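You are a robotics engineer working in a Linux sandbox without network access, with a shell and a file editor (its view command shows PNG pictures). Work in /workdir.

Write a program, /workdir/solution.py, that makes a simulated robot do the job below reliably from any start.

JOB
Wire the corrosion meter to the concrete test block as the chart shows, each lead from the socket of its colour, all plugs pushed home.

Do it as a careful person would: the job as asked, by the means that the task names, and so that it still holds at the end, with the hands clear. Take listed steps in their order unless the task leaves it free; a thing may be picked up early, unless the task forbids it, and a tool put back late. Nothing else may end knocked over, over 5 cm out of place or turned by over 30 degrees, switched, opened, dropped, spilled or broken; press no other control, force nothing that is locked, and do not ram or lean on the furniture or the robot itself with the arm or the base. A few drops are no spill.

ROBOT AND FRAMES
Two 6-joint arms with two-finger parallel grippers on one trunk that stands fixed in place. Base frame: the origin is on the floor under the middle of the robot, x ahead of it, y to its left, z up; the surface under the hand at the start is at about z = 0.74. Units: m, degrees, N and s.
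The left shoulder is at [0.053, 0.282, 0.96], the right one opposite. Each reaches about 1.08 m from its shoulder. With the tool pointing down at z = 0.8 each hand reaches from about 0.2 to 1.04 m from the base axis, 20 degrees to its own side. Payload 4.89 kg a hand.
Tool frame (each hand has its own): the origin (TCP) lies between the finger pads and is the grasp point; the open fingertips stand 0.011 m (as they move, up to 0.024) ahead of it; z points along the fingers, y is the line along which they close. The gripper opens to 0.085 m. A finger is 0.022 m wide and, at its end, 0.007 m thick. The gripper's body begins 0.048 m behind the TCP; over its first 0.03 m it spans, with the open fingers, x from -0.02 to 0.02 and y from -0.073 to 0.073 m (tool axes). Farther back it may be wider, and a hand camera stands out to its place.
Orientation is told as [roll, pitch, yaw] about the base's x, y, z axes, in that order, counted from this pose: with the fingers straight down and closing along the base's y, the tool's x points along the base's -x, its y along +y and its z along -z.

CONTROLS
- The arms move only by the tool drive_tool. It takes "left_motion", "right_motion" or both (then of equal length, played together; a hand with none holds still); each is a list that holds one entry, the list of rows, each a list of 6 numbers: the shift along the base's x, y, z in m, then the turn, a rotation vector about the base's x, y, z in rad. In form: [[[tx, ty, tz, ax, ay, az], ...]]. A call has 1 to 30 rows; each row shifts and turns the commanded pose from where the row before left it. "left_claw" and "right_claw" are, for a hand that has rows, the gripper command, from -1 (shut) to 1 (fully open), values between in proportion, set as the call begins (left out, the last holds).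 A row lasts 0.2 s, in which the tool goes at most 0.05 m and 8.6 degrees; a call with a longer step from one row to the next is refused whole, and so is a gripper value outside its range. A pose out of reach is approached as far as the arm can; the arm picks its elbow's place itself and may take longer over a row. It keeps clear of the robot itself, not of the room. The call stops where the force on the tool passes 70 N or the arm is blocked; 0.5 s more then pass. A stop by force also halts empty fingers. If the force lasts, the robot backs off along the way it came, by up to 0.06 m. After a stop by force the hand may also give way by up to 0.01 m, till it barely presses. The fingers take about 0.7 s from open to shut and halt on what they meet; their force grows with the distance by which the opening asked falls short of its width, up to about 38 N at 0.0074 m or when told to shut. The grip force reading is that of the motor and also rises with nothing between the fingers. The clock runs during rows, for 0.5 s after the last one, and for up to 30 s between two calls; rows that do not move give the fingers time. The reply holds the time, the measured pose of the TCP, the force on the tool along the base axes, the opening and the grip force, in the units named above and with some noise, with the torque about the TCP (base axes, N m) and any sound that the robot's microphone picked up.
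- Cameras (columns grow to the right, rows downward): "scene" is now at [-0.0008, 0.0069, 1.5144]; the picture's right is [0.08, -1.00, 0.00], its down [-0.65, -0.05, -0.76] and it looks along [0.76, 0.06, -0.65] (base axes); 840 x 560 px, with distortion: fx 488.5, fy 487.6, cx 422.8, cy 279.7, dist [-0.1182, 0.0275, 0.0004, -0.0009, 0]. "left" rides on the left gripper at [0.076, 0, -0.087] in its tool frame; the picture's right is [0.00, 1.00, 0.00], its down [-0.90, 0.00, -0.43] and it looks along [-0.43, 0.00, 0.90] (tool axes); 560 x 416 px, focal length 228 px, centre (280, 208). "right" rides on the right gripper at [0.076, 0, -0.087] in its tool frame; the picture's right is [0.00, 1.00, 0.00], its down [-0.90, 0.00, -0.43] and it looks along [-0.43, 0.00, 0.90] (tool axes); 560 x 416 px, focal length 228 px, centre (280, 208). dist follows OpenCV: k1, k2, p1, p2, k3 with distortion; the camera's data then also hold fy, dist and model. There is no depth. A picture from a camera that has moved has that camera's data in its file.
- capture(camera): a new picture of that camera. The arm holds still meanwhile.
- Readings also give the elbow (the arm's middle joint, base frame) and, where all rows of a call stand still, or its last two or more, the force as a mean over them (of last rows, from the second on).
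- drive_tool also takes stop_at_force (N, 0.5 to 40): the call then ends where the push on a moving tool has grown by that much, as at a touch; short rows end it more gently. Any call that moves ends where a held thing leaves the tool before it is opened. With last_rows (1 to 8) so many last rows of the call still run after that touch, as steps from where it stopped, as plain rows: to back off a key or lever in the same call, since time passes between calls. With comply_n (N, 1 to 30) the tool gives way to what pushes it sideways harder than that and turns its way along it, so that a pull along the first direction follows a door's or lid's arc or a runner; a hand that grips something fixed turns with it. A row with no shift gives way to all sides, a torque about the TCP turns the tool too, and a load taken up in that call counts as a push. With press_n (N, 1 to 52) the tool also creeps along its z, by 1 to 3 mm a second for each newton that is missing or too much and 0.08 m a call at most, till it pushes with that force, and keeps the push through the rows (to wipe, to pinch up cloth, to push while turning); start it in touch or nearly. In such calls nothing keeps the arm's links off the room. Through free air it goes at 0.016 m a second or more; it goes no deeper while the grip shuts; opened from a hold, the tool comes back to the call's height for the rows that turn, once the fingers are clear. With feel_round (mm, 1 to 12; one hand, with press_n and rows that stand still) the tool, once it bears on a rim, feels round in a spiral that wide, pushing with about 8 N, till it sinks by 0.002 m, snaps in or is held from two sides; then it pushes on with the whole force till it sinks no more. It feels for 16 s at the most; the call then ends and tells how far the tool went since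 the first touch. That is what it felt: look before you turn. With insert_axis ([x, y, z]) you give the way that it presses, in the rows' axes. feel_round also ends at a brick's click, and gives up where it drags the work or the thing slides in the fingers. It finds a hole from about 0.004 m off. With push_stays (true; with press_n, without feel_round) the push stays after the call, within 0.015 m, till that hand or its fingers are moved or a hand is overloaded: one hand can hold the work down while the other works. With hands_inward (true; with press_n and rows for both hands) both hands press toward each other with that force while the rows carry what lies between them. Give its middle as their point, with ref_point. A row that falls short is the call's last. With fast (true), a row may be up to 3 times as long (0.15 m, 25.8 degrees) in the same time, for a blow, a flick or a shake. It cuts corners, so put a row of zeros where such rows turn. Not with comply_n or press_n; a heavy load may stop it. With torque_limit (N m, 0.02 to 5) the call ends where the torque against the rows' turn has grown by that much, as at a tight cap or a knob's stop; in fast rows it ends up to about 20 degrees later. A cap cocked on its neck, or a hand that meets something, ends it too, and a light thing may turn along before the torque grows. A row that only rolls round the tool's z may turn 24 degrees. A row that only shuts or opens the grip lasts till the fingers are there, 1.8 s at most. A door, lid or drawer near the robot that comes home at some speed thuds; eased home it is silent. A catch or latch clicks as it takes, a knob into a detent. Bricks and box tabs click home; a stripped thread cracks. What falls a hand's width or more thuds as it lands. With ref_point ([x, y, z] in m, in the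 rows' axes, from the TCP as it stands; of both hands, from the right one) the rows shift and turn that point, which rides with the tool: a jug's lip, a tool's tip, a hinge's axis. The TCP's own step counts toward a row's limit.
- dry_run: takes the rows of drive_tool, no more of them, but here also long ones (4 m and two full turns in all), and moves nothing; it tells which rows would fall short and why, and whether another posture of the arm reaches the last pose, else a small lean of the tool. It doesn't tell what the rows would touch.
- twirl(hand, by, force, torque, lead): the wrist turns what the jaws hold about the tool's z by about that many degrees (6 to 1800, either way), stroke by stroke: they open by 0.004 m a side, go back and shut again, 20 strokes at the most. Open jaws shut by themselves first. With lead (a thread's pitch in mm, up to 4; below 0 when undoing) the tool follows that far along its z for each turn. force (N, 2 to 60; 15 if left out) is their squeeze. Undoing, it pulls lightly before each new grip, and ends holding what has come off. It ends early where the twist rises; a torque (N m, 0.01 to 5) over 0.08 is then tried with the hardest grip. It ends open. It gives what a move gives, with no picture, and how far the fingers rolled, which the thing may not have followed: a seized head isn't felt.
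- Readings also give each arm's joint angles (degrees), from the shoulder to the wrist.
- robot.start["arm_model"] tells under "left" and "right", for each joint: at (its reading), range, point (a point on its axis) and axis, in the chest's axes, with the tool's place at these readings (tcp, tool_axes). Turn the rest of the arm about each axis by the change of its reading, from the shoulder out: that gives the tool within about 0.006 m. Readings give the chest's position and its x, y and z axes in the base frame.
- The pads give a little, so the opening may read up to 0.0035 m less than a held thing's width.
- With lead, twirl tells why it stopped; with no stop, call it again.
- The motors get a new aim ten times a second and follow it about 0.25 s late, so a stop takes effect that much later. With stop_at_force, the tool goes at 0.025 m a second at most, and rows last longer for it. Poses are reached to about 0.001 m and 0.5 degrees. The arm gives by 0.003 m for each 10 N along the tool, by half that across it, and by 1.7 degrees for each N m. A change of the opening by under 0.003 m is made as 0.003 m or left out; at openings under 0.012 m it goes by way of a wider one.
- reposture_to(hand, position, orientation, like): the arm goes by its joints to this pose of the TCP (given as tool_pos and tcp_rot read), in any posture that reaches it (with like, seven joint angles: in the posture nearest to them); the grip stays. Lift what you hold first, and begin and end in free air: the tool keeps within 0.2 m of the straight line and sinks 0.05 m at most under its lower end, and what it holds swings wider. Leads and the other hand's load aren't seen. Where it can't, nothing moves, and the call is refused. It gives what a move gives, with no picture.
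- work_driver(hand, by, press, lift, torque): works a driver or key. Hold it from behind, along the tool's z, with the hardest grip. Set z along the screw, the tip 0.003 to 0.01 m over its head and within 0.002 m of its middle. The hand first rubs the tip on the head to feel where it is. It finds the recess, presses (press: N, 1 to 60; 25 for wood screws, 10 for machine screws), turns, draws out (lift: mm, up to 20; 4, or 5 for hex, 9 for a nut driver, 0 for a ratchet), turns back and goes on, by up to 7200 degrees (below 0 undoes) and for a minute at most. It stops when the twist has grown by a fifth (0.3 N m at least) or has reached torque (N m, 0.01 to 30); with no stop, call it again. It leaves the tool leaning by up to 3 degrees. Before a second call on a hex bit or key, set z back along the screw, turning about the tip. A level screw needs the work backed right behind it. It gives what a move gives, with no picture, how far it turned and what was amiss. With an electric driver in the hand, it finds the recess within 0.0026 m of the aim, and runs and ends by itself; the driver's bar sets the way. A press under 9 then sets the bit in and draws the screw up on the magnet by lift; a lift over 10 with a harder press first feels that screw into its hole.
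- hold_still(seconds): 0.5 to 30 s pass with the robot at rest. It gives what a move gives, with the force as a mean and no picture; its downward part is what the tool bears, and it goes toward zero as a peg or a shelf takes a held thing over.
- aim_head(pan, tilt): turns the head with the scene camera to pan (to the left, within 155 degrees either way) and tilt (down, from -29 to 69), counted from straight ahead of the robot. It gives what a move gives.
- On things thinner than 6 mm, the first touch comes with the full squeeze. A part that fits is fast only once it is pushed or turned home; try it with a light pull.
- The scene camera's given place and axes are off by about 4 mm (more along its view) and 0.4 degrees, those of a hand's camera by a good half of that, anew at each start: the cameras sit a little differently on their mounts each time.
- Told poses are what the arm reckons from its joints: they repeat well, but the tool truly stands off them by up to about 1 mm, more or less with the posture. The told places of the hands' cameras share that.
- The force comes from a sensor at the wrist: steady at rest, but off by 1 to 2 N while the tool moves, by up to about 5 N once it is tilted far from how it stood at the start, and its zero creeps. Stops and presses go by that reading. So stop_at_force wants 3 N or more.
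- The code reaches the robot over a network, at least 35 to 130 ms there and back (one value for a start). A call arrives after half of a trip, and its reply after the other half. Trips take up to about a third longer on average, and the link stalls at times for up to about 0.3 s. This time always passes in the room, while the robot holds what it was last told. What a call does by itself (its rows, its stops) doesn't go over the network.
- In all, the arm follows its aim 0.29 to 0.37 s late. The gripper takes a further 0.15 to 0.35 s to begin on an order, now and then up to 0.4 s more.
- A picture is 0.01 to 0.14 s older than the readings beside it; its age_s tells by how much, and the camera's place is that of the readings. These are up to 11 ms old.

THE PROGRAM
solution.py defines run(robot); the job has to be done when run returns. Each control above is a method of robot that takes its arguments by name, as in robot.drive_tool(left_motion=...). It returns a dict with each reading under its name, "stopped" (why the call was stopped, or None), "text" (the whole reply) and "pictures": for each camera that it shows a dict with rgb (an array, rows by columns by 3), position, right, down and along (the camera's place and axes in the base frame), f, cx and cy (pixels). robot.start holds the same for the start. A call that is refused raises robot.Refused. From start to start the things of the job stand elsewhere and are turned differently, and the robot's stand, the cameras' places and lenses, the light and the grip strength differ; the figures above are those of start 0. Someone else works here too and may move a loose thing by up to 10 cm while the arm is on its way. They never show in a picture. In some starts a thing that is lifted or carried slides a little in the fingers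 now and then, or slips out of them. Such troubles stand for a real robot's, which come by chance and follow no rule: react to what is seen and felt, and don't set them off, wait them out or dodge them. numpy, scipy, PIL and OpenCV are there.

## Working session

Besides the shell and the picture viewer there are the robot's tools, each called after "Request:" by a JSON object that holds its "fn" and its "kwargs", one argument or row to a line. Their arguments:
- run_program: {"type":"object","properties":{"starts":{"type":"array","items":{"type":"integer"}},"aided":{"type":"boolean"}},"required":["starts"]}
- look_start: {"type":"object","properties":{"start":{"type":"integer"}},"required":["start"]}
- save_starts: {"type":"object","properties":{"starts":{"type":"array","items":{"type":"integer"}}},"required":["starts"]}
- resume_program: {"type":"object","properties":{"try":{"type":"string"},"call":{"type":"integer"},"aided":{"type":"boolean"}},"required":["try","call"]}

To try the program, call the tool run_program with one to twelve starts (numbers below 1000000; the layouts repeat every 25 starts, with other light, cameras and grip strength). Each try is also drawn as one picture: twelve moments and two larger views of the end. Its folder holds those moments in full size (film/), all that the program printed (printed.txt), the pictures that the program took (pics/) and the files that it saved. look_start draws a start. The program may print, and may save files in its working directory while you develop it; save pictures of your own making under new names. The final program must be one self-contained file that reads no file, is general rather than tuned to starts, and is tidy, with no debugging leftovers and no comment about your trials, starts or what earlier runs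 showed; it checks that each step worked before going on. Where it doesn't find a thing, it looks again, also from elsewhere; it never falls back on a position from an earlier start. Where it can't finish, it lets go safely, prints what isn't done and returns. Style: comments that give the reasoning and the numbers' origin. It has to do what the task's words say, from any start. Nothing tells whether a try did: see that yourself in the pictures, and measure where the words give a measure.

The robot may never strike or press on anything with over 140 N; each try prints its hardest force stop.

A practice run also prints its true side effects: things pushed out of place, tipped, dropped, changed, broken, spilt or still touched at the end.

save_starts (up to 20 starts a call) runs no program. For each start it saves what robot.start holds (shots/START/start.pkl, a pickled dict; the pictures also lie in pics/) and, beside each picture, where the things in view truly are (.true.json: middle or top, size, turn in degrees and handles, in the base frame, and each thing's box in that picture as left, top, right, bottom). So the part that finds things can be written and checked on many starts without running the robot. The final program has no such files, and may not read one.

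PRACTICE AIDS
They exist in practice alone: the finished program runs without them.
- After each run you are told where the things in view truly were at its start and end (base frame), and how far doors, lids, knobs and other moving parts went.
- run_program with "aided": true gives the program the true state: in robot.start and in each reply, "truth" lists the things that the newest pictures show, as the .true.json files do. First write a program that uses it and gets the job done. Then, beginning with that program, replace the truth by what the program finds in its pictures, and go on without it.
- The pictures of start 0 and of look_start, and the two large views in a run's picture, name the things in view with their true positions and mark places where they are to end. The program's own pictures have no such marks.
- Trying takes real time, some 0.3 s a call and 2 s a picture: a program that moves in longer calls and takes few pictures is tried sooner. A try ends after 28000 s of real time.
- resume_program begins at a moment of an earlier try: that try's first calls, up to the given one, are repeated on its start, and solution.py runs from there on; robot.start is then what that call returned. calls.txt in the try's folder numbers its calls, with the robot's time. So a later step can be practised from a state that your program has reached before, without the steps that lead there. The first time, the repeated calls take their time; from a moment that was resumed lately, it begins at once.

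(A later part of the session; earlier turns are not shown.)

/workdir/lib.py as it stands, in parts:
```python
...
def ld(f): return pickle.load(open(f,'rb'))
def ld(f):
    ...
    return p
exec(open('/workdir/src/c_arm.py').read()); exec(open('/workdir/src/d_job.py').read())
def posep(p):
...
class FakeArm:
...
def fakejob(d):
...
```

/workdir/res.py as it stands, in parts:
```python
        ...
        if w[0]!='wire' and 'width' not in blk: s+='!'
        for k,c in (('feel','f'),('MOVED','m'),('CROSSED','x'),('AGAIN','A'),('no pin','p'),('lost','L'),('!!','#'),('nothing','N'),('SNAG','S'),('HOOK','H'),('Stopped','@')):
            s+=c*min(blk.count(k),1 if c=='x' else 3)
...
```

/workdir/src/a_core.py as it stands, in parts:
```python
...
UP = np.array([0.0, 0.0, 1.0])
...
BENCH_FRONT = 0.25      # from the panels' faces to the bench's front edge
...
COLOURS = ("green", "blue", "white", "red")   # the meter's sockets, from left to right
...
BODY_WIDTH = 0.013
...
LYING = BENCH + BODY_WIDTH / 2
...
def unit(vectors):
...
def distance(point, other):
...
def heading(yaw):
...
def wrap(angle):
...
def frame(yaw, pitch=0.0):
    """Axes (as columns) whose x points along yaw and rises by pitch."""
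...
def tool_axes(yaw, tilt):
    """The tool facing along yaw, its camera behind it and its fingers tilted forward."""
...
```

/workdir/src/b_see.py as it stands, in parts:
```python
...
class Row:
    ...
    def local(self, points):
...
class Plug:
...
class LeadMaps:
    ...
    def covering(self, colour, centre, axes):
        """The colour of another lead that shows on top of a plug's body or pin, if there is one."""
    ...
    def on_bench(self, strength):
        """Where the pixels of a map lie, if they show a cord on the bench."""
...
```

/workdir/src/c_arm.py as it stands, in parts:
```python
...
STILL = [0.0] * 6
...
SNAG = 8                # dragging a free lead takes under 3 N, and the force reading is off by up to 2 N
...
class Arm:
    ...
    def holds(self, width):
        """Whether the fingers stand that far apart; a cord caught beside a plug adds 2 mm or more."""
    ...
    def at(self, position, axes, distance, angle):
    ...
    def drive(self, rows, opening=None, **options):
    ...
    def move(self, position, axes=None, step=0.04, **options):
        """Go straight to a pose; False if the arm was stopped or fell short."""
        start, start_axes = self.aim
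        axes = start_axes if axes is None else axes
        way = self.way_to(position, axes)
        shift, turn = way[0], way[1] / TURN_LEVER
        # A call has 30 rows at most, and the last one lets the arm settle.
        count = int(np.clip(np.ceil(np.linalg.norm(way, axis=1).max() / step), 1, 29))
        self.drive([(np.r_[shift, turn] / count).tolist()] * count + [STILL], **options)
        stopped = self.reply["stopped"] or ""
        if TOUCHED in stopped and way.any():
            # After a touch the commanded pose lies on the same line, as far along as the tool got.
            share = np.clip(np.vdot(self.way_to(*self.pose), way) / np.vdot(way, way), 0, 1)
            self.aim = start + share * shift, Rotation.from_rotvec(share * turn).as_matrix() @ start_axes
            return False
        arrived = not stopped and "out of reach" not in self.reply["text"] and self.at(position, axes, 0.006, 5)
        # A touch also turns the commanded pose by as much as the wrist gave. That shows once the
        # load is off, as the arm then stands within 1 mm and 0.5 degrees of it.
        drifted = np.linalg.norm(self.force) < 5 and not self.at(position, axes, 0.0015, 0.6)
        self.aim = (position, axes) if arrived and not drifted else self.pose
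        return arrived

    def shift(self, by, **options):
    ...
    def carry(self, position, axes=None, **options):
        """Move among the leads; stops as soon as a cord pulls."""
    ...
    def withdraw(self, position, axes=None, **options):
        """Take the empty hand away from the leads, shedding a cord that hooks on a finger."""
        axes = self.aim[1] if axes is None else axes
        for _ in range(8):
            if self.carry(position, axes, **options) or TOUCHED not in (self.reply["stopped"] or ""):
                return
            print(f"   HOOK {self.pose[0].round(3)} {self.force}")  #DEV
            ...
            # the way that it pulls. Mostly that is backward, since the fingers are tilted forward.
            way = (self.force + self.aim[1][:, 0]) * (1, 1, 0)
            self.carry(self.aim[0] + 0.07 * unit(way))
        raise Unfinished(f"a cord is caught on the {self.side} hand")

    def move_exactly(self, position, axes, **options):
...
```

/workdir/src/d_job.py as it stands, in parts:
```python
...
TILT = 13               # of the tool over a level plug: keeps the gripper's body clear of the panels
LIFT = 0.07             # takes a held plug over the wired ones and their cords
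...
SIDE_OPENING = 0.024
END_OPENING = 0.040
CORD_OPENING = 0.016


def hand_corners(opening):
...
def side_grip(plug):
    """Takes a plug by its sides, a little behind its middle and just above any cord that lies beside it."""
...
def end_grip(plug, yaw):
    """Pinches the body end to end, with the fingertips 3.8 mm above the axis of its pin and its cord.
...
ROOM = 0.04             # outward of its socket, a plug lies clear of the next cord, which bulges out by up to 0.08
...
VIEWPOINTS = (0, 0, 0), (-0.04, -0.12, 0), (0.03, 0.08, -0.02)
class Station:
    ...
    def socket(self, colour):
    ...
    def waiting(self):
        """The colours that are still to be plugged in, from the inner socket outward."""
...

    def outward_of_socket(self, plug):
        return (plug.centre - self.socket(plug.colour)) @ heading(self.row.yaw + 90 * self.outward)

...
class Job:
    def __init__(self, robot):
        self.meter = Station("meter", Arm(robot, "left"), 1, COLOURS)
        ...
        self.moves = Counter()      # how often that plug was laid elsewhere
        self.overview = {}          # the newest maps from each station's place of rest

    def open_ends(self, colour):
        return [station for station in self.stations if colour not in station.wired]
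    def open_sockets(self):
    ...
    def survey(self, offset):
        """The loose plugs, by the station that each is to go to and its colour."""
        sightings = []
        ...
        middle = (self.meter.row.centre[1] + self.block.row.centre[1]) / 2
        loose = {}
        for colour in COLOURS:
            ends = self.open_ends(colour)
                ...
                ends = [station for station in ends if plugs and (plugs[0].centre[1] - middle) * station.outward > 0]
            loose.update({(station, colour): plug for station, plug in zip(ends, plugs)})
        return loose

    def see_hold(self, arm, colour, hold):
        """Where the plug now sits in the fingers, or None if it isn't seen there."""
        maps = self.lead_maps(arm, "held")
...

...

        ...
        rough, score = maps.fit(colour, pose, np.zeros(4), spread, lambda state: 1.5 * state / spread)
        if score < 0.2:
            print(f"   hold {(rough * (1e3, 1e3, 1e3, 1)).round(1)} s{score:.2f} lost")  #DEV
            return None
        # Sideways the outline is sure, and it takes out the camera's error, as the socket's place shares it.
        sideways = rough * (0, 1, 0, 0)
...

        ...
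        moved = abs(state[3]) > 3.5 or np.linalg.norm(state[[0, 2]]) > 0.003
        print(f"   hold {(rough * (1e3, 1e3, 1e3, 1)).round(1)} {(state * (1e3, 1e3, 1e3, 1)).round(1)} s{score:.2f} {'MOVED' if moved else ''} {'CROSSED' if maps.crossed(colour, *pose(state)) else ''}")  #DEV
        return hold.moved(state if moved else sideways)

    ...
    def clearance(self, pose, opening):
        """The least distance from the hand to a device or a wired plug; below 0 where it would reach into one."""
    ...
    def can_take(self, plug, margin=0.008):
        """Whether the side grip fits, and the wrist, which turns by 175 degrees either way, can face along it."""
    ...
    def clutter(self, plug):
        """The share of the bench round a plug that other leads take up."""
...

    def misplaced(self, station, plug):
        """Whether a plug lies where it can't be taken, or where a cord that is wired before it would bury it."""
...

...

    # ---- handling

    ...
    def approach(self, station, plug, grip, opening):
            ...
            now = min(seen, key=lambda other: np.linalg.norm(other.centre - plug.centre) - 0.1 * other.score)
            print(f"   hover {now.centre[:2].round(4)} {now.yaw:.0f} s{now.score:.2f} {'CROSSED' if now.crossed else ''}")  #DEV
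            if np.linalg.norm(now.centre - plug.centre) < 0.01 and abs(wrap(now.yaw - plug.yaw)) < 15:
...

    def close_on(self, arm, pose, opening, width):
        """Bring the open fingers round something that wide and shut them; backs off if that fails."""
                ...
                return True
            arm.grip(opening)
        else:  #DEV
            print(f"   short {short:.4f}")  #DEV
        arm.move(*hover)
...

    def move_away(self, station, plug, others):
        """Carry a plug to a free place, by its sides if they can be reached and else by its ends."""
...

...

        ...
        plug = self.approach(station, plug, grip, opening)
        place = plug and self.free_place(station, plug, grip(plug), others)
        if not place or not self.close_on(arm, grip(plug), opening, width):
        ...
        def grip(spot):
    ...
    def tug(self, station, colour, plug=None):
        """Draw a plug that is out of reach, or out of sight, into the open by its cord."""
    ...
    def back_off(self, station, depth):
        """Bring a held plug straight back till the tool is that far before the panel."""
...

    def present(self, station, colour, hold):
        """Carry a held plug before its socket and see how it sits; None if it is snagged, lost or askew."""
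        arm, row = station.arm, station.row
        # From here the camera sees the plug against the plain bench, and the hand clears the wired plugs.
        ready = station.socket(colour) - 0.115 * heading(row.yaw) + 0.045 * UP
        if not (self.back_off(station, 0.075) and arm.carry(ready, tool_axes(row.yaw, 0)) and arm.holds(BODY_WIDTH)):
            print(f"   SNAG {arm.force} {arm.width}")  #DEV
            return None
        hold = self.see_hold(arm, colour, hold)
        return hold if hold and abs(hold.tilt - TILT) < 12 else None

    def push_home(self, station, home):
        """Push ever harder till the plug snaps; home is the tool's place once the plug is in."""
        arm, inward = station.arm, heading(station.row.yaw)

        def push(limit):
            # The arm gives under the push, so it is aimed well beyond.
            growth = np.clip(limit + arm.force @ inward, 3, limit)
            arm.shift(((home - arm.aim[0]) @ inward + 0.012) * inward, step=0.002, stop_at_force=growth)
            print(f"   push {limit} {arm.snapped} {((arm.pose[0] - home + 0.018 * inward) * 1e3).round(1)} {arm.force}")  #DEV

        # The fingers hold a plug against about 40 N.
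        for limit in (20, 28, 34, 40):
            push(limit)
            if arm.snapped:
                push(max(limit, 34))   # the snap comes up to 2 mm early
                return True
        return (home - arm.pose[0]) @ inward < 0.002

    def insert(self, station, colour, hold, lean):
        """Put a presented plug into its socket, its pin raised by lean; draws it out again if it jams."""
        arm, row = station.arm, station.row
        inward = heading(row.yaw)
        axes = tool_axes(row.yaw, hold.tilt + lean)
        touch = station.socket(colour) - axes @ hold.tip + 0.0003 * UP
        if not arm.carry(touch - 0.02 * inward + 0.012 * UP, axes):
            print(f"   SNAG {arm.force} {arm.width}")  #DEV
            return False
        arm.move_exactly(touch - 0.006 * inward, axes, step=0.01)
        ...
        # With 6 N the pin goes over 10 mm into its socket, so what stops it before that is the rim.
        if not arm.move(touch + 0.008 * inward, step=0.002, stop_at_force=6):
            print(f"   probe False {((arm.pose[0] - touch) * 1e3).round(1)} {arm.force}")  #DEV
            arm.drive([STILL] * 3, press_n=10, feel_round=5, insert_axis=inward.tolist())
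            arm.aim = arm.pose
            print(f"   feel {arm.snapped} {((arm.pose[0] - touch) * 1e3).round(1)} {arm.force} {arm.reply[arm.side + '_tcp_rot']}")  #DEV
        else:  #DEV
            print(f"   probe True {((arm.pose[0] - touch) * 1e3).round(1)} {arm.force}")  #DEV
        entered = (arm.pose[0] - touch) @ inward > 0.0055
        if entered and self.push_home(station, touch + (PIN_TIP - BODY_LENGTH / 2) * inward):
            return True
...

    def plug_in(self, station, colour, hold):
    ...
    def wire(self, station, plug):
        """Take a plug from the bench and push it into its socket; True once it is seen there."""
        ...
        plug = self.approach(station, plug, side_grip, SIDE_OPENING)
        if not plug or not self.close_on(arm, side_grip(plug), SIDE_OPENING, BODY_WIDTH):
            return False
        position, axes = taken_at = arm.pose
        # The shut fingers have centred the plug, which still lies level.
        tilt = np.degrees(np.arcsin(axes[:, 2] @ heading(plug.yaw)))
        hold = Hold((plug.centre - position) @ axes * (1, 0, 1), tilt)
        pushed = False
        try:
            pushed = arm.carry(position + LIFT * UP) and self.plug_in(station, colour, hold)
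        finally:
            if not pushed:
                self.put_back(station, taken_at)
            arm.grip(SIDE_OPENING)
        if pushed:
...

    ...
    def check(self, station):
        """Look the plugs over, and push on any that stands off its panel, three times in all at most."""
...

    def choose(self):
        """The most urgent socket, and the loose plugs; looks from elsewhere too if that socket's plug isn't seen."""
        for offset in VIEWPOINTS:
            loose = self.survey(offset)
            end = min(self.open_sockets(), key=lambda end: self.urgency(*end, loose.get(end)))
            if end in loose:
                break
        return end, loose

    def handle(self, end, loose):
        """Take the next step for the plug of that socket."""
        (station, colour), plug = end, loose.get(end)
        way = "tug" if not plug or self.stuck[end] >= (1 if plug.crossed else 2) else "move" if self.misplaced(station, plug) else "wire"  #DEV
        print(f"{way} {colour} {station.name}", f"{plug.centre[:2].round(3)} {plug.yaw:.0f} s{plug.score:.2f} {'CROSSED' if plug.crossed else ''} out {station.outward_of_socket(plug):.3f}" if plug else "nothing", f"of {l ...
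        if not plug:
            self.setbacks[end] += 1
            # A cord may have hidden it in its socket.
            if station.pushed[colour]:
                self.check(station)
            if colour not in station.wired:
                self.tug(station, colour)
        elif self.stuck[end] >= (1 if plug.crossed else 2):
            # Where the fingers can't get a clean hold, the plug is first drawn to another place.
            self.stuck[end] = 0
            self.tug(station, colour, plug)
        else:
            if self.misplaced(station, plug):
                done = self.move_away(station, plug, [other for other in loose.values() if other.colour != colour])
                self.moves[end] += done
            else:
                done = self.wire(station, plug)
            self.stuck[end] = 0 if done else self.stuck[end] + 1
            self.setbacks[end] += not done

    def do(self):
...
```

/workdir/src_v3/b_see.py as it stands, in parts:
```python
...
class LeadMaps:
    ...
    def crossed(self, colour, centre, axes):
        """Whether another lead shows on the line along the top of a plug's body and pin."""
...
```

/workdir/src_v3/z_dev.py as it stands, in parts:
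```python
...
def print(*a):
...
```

```bash
cd /workdir && rm -rf src_v4 && cp -r src src_v4 && python3 - <<'EOF'
import re
def sub(path, old, new):
    t=open(path).read()
    assert t.count(old)==1,(path,t.count(old),old)
    open(path,'w').write(t.replace(old,new))
C='src/c_arm.py'; D='src/d_job.py'
sub(C,'''        arrived = not stopped and "out of reach" not in self.reply["text"] and self.at(position, axes, 0.006, 5)
''','''        played = not stopped and "out of reach" not in self.reply["text"]
''')
sub(C,'''        self.aim = (position, axes) if arrived and not drifted else self.pose
        return arrived
''','''        self.aim = (position, axes) if played and not drifted else self.pose
        return played and self.at(position, axes, 0.006, 5)
''')
sub(C,'''            way = (self.force + self.aim[1][:, 0]) * (1, 1, 0)
            self.carry(self.aim[0] + 0.07 * unit(way))
''','''            way = (self.force + self.aim[1][:, 0]) * (1, 1, 0)
            self.grip(self.width + 0.015)   # frees whatever is wedged between the fingers
            self.carry(self.aim[0] + 0.07 * unit(way))
''')

sub(D,'''        """Where the plug now sits in the fingers, or None if it isn't seen there."""''',
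'''        """Where the plug now sits in the fingers; None if it isn't seen there, or another cord rides on it."""''')
sub(D,'''        if score < 0.2:
            print(f"   hold {(rough * (1e3, 1e3, 1e3, 1)).round(1)} s{score:.2f} lost")  #DEV
            return None
''','''        if score < 0.2 or maps.covering(colour, *pose(rough)):
            print(f"   hold {(rough * (1e3, 1e3, 1e3, 1)).round(1)} s{score:.2f} {'lost' if score < 0.2 else 'PASSENGER'}")  #DEV
            return None
''')
sub(D,''' {'CROSSED' if maps.crossed(colour, *pose(state)) else ''}")  #DEV''','''")  #DEV''')
sub(D,'''{'CROSSED' if now.crossed else ''}''','''{'CROSSED ' + now.under if now.under else ''}''')

t=open(D).read()
a=t.index('    def misplaced('); b=t.index('    # ---- handling')
t=t[:a]+'''    def endangered(self, station, plug):
        """Whether a plug lies in the open now, but would be buried by a cord that is wired before it."""
        due = station.waiting()[0]
        in_open = not station.wired or station.outward_of(due, plug) > -0.03
        return (plug.colour != due and in_open and station.outward_of(plug.colour, plug) < ROOM
                and self.moves[station, plug.colour] < 2)

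    def urgency(self, station, colour, plug):
        """Lower goes first: endangered plugs, then the sockets from the inside outward, the sides in turn.

        In that order no plug has to be fetched from under a wired cord, or be carried round one.
        A plug that isn't seen waits for the other side's; after three setbacks it lets the next one pass.
        """
        if plug and self.endangered(station, plug):
            rank = -2 if self.can_take(plug) else -1.5
        else:
            rank = station.waiting().index(colour) + 0.1 * len(station.wired) + 0.4 * (plug is None)
        return rank + 0.4 * self.setbacks[station, colour]

    def free_place(self, station, plug, pose, due):
        """The hand's pose that lays a plug, held in that pose, clear of the other leads.

        A plug that is due has to be easy to take there; any other has to lie outward of its socket.
        """
        row, (position, axes) = station.row, pose
        outward = heading(row.yaw + 90 * station.outward)
        others = [other for other in self.loose.values() if other.colour != plug.colour]
        sooner = station.waiting()[:station.waiting().index(plug.colour)]
        earlier = [self.loose[station, colour] for colour in sooner if (station, colour) in self.loose]
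        # The cord follows its plug, the less the farther along it, and stays put beyond 0.33 m.
        cord = np.vstack([maps.on_bench(maps.maps[plug.colour]) for maps in self.overview.values()])
        follows = (1 - distance(cord, plug.centre) / 0.33).clip(0)[:, None]
        # The plug is to point away from its cord, and a little toward the panel, where the hand has most room.
        wanted = np.clip(wrap(row.yaw + 80 * station.outward - plug.yaw), -45, 45)
        nearest = max(station.outward_of(plug.colour, plug) - 0.04, -np.inf if due else ROOM + 0.015)
        backs, outs = np.arange(0.02, BENCH_FRONT - 0.045, 0.01), nearest + np.arange(5) * 0.02
        best, best_cost = None, np.inf
        for back, out, turn in product(backs, outs, (wanted, 0)):
            centre = np.r_[(station.socket(plug.colour) - back * heading(row.yaw) + out * outward)[:2], LYING]
            place = Plug(plug.colour, centre, wrap(plug.yaw + turn))
            down = centre + frame(turn) @ (position - plug.centre), frame(turn) @ axes
            if due and not self.can_take(place, 0.025) or self.clearance(down, END_OPENING + RELEASE) < 0.006:
                continue
            # The fingers need 0.065 to the next plug along this one and 0.035 beside it.
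            gaps = [((other.centre - centre) @ frame(place.yaw))[:2] / (0.065, 0.035) for other in others]
            cost = self.clutter(place) + 0.5 * sum(max(0, 1 - np.hypot(*gap)) for gap in gaps)
            # The cord mustn't come to lie on a plug that is taken before this one. Stray pixels don't count.
            trail = cord + follows * (centre - plug.centre)
            cost += 10 * sum(max(0, 0.03 - np.sort(distance(trail, other.centre))[:10].max()) for other in earlier)
            # Going along the panel is cheaper than going across the other leads.
            cost += np.abs(row.local(centre) - row.local(plug.centre)) @ (1.5, 0.5, 0) + 0.001 * abs(wanted - turn)
            if cost < best_cost:
                best, best_cost = down, cost
        return best

'''+t[b:]
open(D,'w').write(t)

sub(D,'''    def outward_of_socket(self, plug):
        return (plug.centre - self.socket(plug.colour)) @''','''    def outward_of(self, colour, plug):
        """How far a plug lies outward of that colour's socket."""
        return (plug.centre - self.socket(colour)) @''')
sub(D,'''CORD_OPENING = 0.016
''','''CORD_OPENING = 0.016
RELEASE = 0.01          # more to let go of a plug that may have turned in the fingers
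''')
sub(D,'''        self.overview = {}          # the newest maps from each station's place of rest
''','''        self.overview = {}          # the newest maps from each station's place of rest
        self.loose = {}             # the loose plugs in them, by the station that each is to go to and its colour
''')
sub(D,'''        """The loose plugs, by the station that each is to go to and its colour."""''','''        """Look the bench over with both cameras, and note the loose plugs."""''')
sub(D,'''        loose = {}
        for colour in COLOURS:''','''        self.loose = {}
        for colour in COLOURS:''')
sub(D,'''            loose.update({(station, colour): plug for station, plug in zip(ends, plugs)})
        return loose
''','''            self.loose.update({(station, colour): plug for station, plug in zip(ends, plugs)})
''')
sub(D,'''    def move_away(self, station, plug, others):''','''    def move_away(self, station, plug, due):''')
sub(D,'''self.free_place(station, plug, grip(plug), others)''','''self.free_place(station, plug, grip(plug), due)''')
sub(D,'''        arm.grip(opening)
        return carried
''','''        arm.grip(opening + RELEASE)
        self.moves[station, plug.colour] += 1
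        return carried
''')

t=open(D).read()
a=t.index('    def present('); b=t.index('    def insert(')
t=t[:a]+'''    def present(self, station, colour, hold):
        """Carry a held plug before its socket and see how it sits; None if it is snagged, lost or askew."""
        arm, row = station.arm, station.row
        if not self.back_off(station, 0.075):
            return None
        # From here the camera sees the plug against the bench, and the hand clears the wired plugs.
        # A cord far below may seem to ride on the pin, but not from both places.
        for offset in ((-0.115, 0, 0.045), (-0.13, 0.015 * station.outward, 0.045)):
            ready = station.socket(colour) + frame(row.yaw) @ offset
            if not (arm.carry(ready, tool_axes(row.yaw, 0)) and arm.holds(BODY_WIDTH)):
                print(f"   SNAG {arm.force} {arm.width}")  #DEV
                return None
            seen = self.see_hold(arm, colour, hold)
            if seen:
                return seen if abs(seen.tilt - TILT) < 12 else None
        return None

    def push_home(self, station, home):
        """Push ever harder till the plug snaps; home is the tool's place once the plug is in."""
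        arm, inward = station.arm, heading(station.row.yaw)

        def push(limit):
            # The arm gives under the push, so it is aimed well beyond, and eased where the limit didn't stop it.
            arm.shift(((home - arm.aim[0]) @ inward + 0.012) * inward, step=0.002, stop_at_force=limit)
            print(f"   push {limit} {arm.snapped} {((arm.pose[0] - home + 0.018 * inward) * 1e3).round(1)} {arm.force}")  #DEV
            if arm.force @ inward < -5:
                arm.shift((arm.pose[0] - arm.aim[0]) @ inward * inward)
                print(f"   eased {arm.force}")  #DEV

        # The fingers hold a plug against about 40 N.
        for limit in (20, 28, 34, 40):
            push(limit)
            if arm.snapped:
                push(max(limit, 34))   # the snap comes up to 2 mm early
                return True
        return (home - arm.pose[0]) @ inward < 0.002

'''+t[b:]
open(D,'w').write(t)

sub(D,'''        if not arm.move(touch + 0.008 * inward, step=0.002, stop_at_force=6):
            print(f"   probe False {((arm.pose[0] - touch) * 1e3).round(1)} {arm.force}")  #DEV
            arm.drive([STILL] * 3, press_n=10, feel_round=5, insert_axis=inward.tolist())
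            arm.aim = arm.pose
            print(f"   feel {arm.snapped} {((arm.pose[0] - touch) * 1e3).round(1)} {arm.force} {arm.reply[arm.side + '_tcp_rot']}")  #DEV
        else:  #DEV
            print(f"   probe True {((arm.pose[0] - touch) * 1e3).round(1)} {arm.force}")  #DEV
        entered = (arm.pose[0] - touch) @ inward > 0.0055
''','''        entered = arm.move(touch + 0.008 * inward, step=0.002, stop_at_force=6)
        print(f"   probe {entered} {((arm.pose[0] - touch) * 1e3).round(1)} {arm.force}")  #DEV
        if not entered:
            arm.drive([STILL] * 3, press_n=10, feel_round=5, insert_axis=inward.tolist())
            arm.aim = arm.pose
            print(f"   feel {arm.snapped} {((arm.pose[0] - touch) * 1e3).round(1)} {arm.force} {arm.reply[arm.side + '_tcp_rot']}")  #DEV
            entered = (arm.pose[0] - touch) @ inward > 0.0055
''')
sub(D,'''        if not plug or not self.close_on(arm, side_grip(plug), SIDE_OPENING, BODY_WIDTH):
            return False
        position, axes = taken_at = arm.pose
''','''        # A cord that lies over the plug would ride along, and be pinched against the panel.
        cover = plug and self.loose.get((station, plug.under))
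        if cover and self.setbacks[station, colour] < 3:
            print("   UNCOVER")  #DEV
            self.move_away(station, cover, due=False)
            return False
        if not plug or not self.close_on(arm, side_grip(plug), SIDE_OPENING, BODY_WIDTH):
            return False
        position, axes = taken_at = arm.pose
''')
sub(D,'''        pushed = False
        try:
            pushed = arm.carry(position + LIFT * UP) and self.plug_in(station, colour, hold)
''','''        pushed = False
        try:
            if plug.under:
                # Drawn back by its own length, the plug comes out from under a cord across its front.
                arm.carry(position - 0.045 * heading(plug.yaw) + 0.002 * UP)
            pushed = arm.carry(arm.aim[0] + LIFT * UP) and self.plug_in(station, colour, hold)
''')
t=open(D).read()
a=t.index('    def choose('); b=t.index('    def do(')
t=t[:a]+'''    def choose(self):
        """The station and the colour of the most urgent socket; looks from elsewhere too if its plug isn't seen."""
        for offset in VIEWPOINTS:
            self.survey(offset)
            end = min(self.open_sockets(), key=lambda end: self.urgency(*end, self.loose.get(end)))
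            if end in self.loose:
                break
        return end

    def handle(self, station, colour):
        """Take the next step for the plug of that socket."""
        end = station, colour
        plug = self.loose.get(end)
        way = "tug" if not plug or self.stuck[end] >= 2 else "move" if self.endangered(station, plug) or not self.can_take(plug) else "wire"  #DEV
        print(f"{way} {colour} {station.name}", f"{plug.centre[:2].round(3)} {plug.yaw:.0f} s{plug.score:.2f} {'under ' + plug.under if plug.under else ''} out {station.outward_of(colour, plug):.3f}" if plug else "nothing", f"of {len(self.loose)}")  #DEV
        if not plug:
            self.setbacks[end] += 1
            # A cord may have hidden it in its socket.
            if station.pushed[colour]:
                self.check(station)
            if colour not in station.wired:
                self.tug(station, colour)
        elif self.stuck[end] >= 2:
            # Where the fingers can't get a clean hold, the plug is first drawn to another place.
            self.stuck[end] = 0
            self.tug(station, colour, plug)
        else:
            due = not self.endangered(station, plug)
            done = self.wire(station, plug) if due and self.can_take(plug) else self.move_away(station, plug, due)
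            self.stuck[end] = 0 if done else self.stuck[end] + 1
            self.setbacks[end] += not done

'''+t[b:]
open(D,'w').write(t)
sub('res.py',"('Stopped','@')","('Stopped','@'),('PASSENGER','P'),('UNCOVER','U'),('eased','e')")
EOF
cat > t30.py <<'EOF'
from lib import *
# planning dry run on the first survey of stored tries
for d in sorted(glob.glob(sys.argv[1]))[:int(sys.argv[2])]:
    j=fakejob(d); j.setbacks=Counter(); j.stuck=Counter(); j.moves=Counter(); j.overview={}
    fs=sorted(glob.glob(d+'/shot*survey.pkl'))[:2]
    for s,f in zip(j.stations,fs):
        p=ld(f); s.arm=FakeArm(p,j.mounts[p['side']]); s.rest=lambda *a:None
    t=time.time(); j.survey((0,0,0)); loose=j.loose; t1=time.time()-t
    print(d,round(t1,2))
    for e in sorted(j.open_sockets(),key=lambda e:j.urgency(*e,loose.get(e))):
        s,c=e; pl=loose.get(e); txt=''
        if pl and (j.endangered(s,pl) or not j.can_take(pl)):
            t=time.time()
            pose=side_grip(pl) if j.can_take(pl) else end_grip(pl,pl.yaw-90*np.sign(pl.yaw))
            dn=j.free_place(s,pl,pose,not j.endangered(s,pl))
            txt=f"{'E' if j.endangered(s,pl) else 'd'} {'side' if j.can_take(pl) else 'end'} -> by {(dn[0]-pose[0])[:2].round(3) if dn else None} {time.time()-t:.2f}s"
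        if txt or not pl or pl.under: print('  ',s.name,c,round(j.urgency(s,c,pl),2),pl and (float(s.row.local(pl.centre)[0].round(3)),float(s.outward_of(c,pl).round(3)),round(pl.yaw),pl.under),txt)
EOF
./build.sh && python3 t30.py 'runs/017*' 12
```

```text
1292 solution.py
runs/017_start10002 2.56
   block green -1.5 (-0.009, 0.001, -74, None) E end -> by [-0.011 -0.054] 0.15s
   block red 1.0 (-0.063, 0.15, -81, None) d end -> by [-0.037 -0.001] 0.11s
   meter blue 2.0 (-0.064, 0.092, 103, None) d end -> by [-0.036 -0.013] 0.11s
   block blue 3.0 (-0.027, 0.062, -83, None) d end -> by [-0.073 -0.021] 0.13s
runs/017_start10003 3.35
   block green -2.0 (-0.216, 0.0, -97, None) E side -> by [ 0.014 -0.055] 0.11s
   block blue -1.5 (-0.036, -0.069, -85, None) E end -> by [-0.014 -0.124] 0.15s
   meter red 0.0 (-0.039, 0.168, 88, None) d end -> by [-0.061  0.002] 0.11s
   block red 1.0 (-0.017, 0.185, -86, None) d end -> by [-0.082 -0.002] 0.11s
   meter blue 2.0 (-0.008, 0.222, 86, None) d end -> by [-0.102 -0.018] 0.16s
runs/017_start10005 2.82
   meter green -2.0 (-0.151, -0.046, 117, None) E side -> by [-0.015  0.1  ] 0.12s
   block blue -2.0 (-0.082, -0.026, -85, None) E side -> by [ 0.002 -0.081] 0.13s
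   block green 2.0 (-0.038, 0.174, -77, None) d end -> by [-0.002 -0.039] 0.14s
runs/017_start10006 3.24
   meter green -2.0 (-0.157, -0.042, 98, None) E side -> by [-0.005  0.097] 0.13s
   block blue -1.5 (-0.046, 0.034, -83, None) E end -> by [-0.004 -0.022] 0.15s
   block red 1.0 (-0.01, 0.23, -80, None) d end -> by [-0.02 -0.04] 0.13s
   meter blue 2.0 (-0.048, 0.118, 89, None) d end -> by [-0.052  0.043] 0.12s
runs/017_start10007 2.74
   block green -2.0 (-0.163, 0.001, -92, None) E side -> by [ 0.001 -0.054] 0.12s
   block blue -1.5 (-0.039, -0.042, -91, None) E end -> by [-0.001 -0.101] 0.16s
   meter red 0.0 (-0.075, 0.249, 84, None) d end -> by [-0.025  0.001] 0.12s
   meter blue 2.0 (-0.014, 0.199, 86, None) d end -> by [-0.015  0.022] 0.15s
runs/017_start10008 3.0
   block green -2.0 (-0.153, 0.016, -88, None) E side -> by [ 0.002 -0.039] 0.12s
   block red -2.0 (-0.094, 0.033, -93, None) E side -> by [ 0.002 -0.022] 0.11s
   meter blue 2.0 (-0.036, 0.055, 85, None) d end -> by [-0.063  0.001] 0.12s
   block blue 3.0 (-0.069, 0.102, -92, None) d end -> by [-0.001 -0.04 ] 0.14s
runs/017_start10011 3.03
   block blue -1.5 (-0.019, -0.091, -85, None) E end -> by [-0.001 -0.148] 0.16s
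   meter red 0.0 (-0.012, 0.141, 71, None) d end -> by [-0.089 -0.023] 0.11s
runs/017_start10014 3.14
   block green -2.0 (-0.17, 0.018, -95, None) E side -> by [-0.002 -0.037] 0.11s
   block blue -1.5 (-0.052, 0.022, -90, None) E end -> by [ 0.012 -0.037] 0.15s
   block red 1.0 (-0.059, 0.208, -86, None) d end -> by [-0.001 -0.04 ] 0.13s
   meter blue 2.0 (-0.068, 0.13, 89, None) d end -> by [-0.082  0.003] 0.12s
runs/017_start10019 3.23
   block green -1.5 (-0.015, 0.017, -79, None) E end -> by [-0.005 -0.038] 0.15s
   block blue -1.5 (-0.057, -0.052, -75, None) E end -> by [ 0.016 -0.106] 0.16s
runs/017_start10021 2.49
   block green -2.0 (-0.148, -0.022, -96, None) E side -> by [-0.004 -0.078] 0.11s
   block blue -1.5 (-0.039, -0.027, -88, None) E end -> by [-0.02  -0.085] 0.15s
   block red 1.0 (-0.033, 0.219, -80, None) d end -> by [ 0.003 -0.04 ] 0.13s
runs/017_start10023 3.02
   meter green -2.0 (-0.142, -0.05, 98, None) E side -> by [-0.     0.105] 0.13s
   block blue -1.5 (-0.058, -0.072, -84, None) E end -> by [ 0.008 -0.128] 0.16s
   meter red 0.0 (-0.053, 0.244, 85, None) d end -> by [-0.027  0.041] 0.12s
runs/017_start10024 2.75
   meter green -2.0 (-0.14, 0.002, 88, None) E side -> by [-0.001  0.053] 0.13s
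   block blue -2.0 (-0.13, -0.04, -97, None) E side -> by [ 0.007 -0.095] 0.13s
   block red 1.0 (-0.047, 0.221, -84, None) d end -> by [-0.003 -0.041] 0.13s
```

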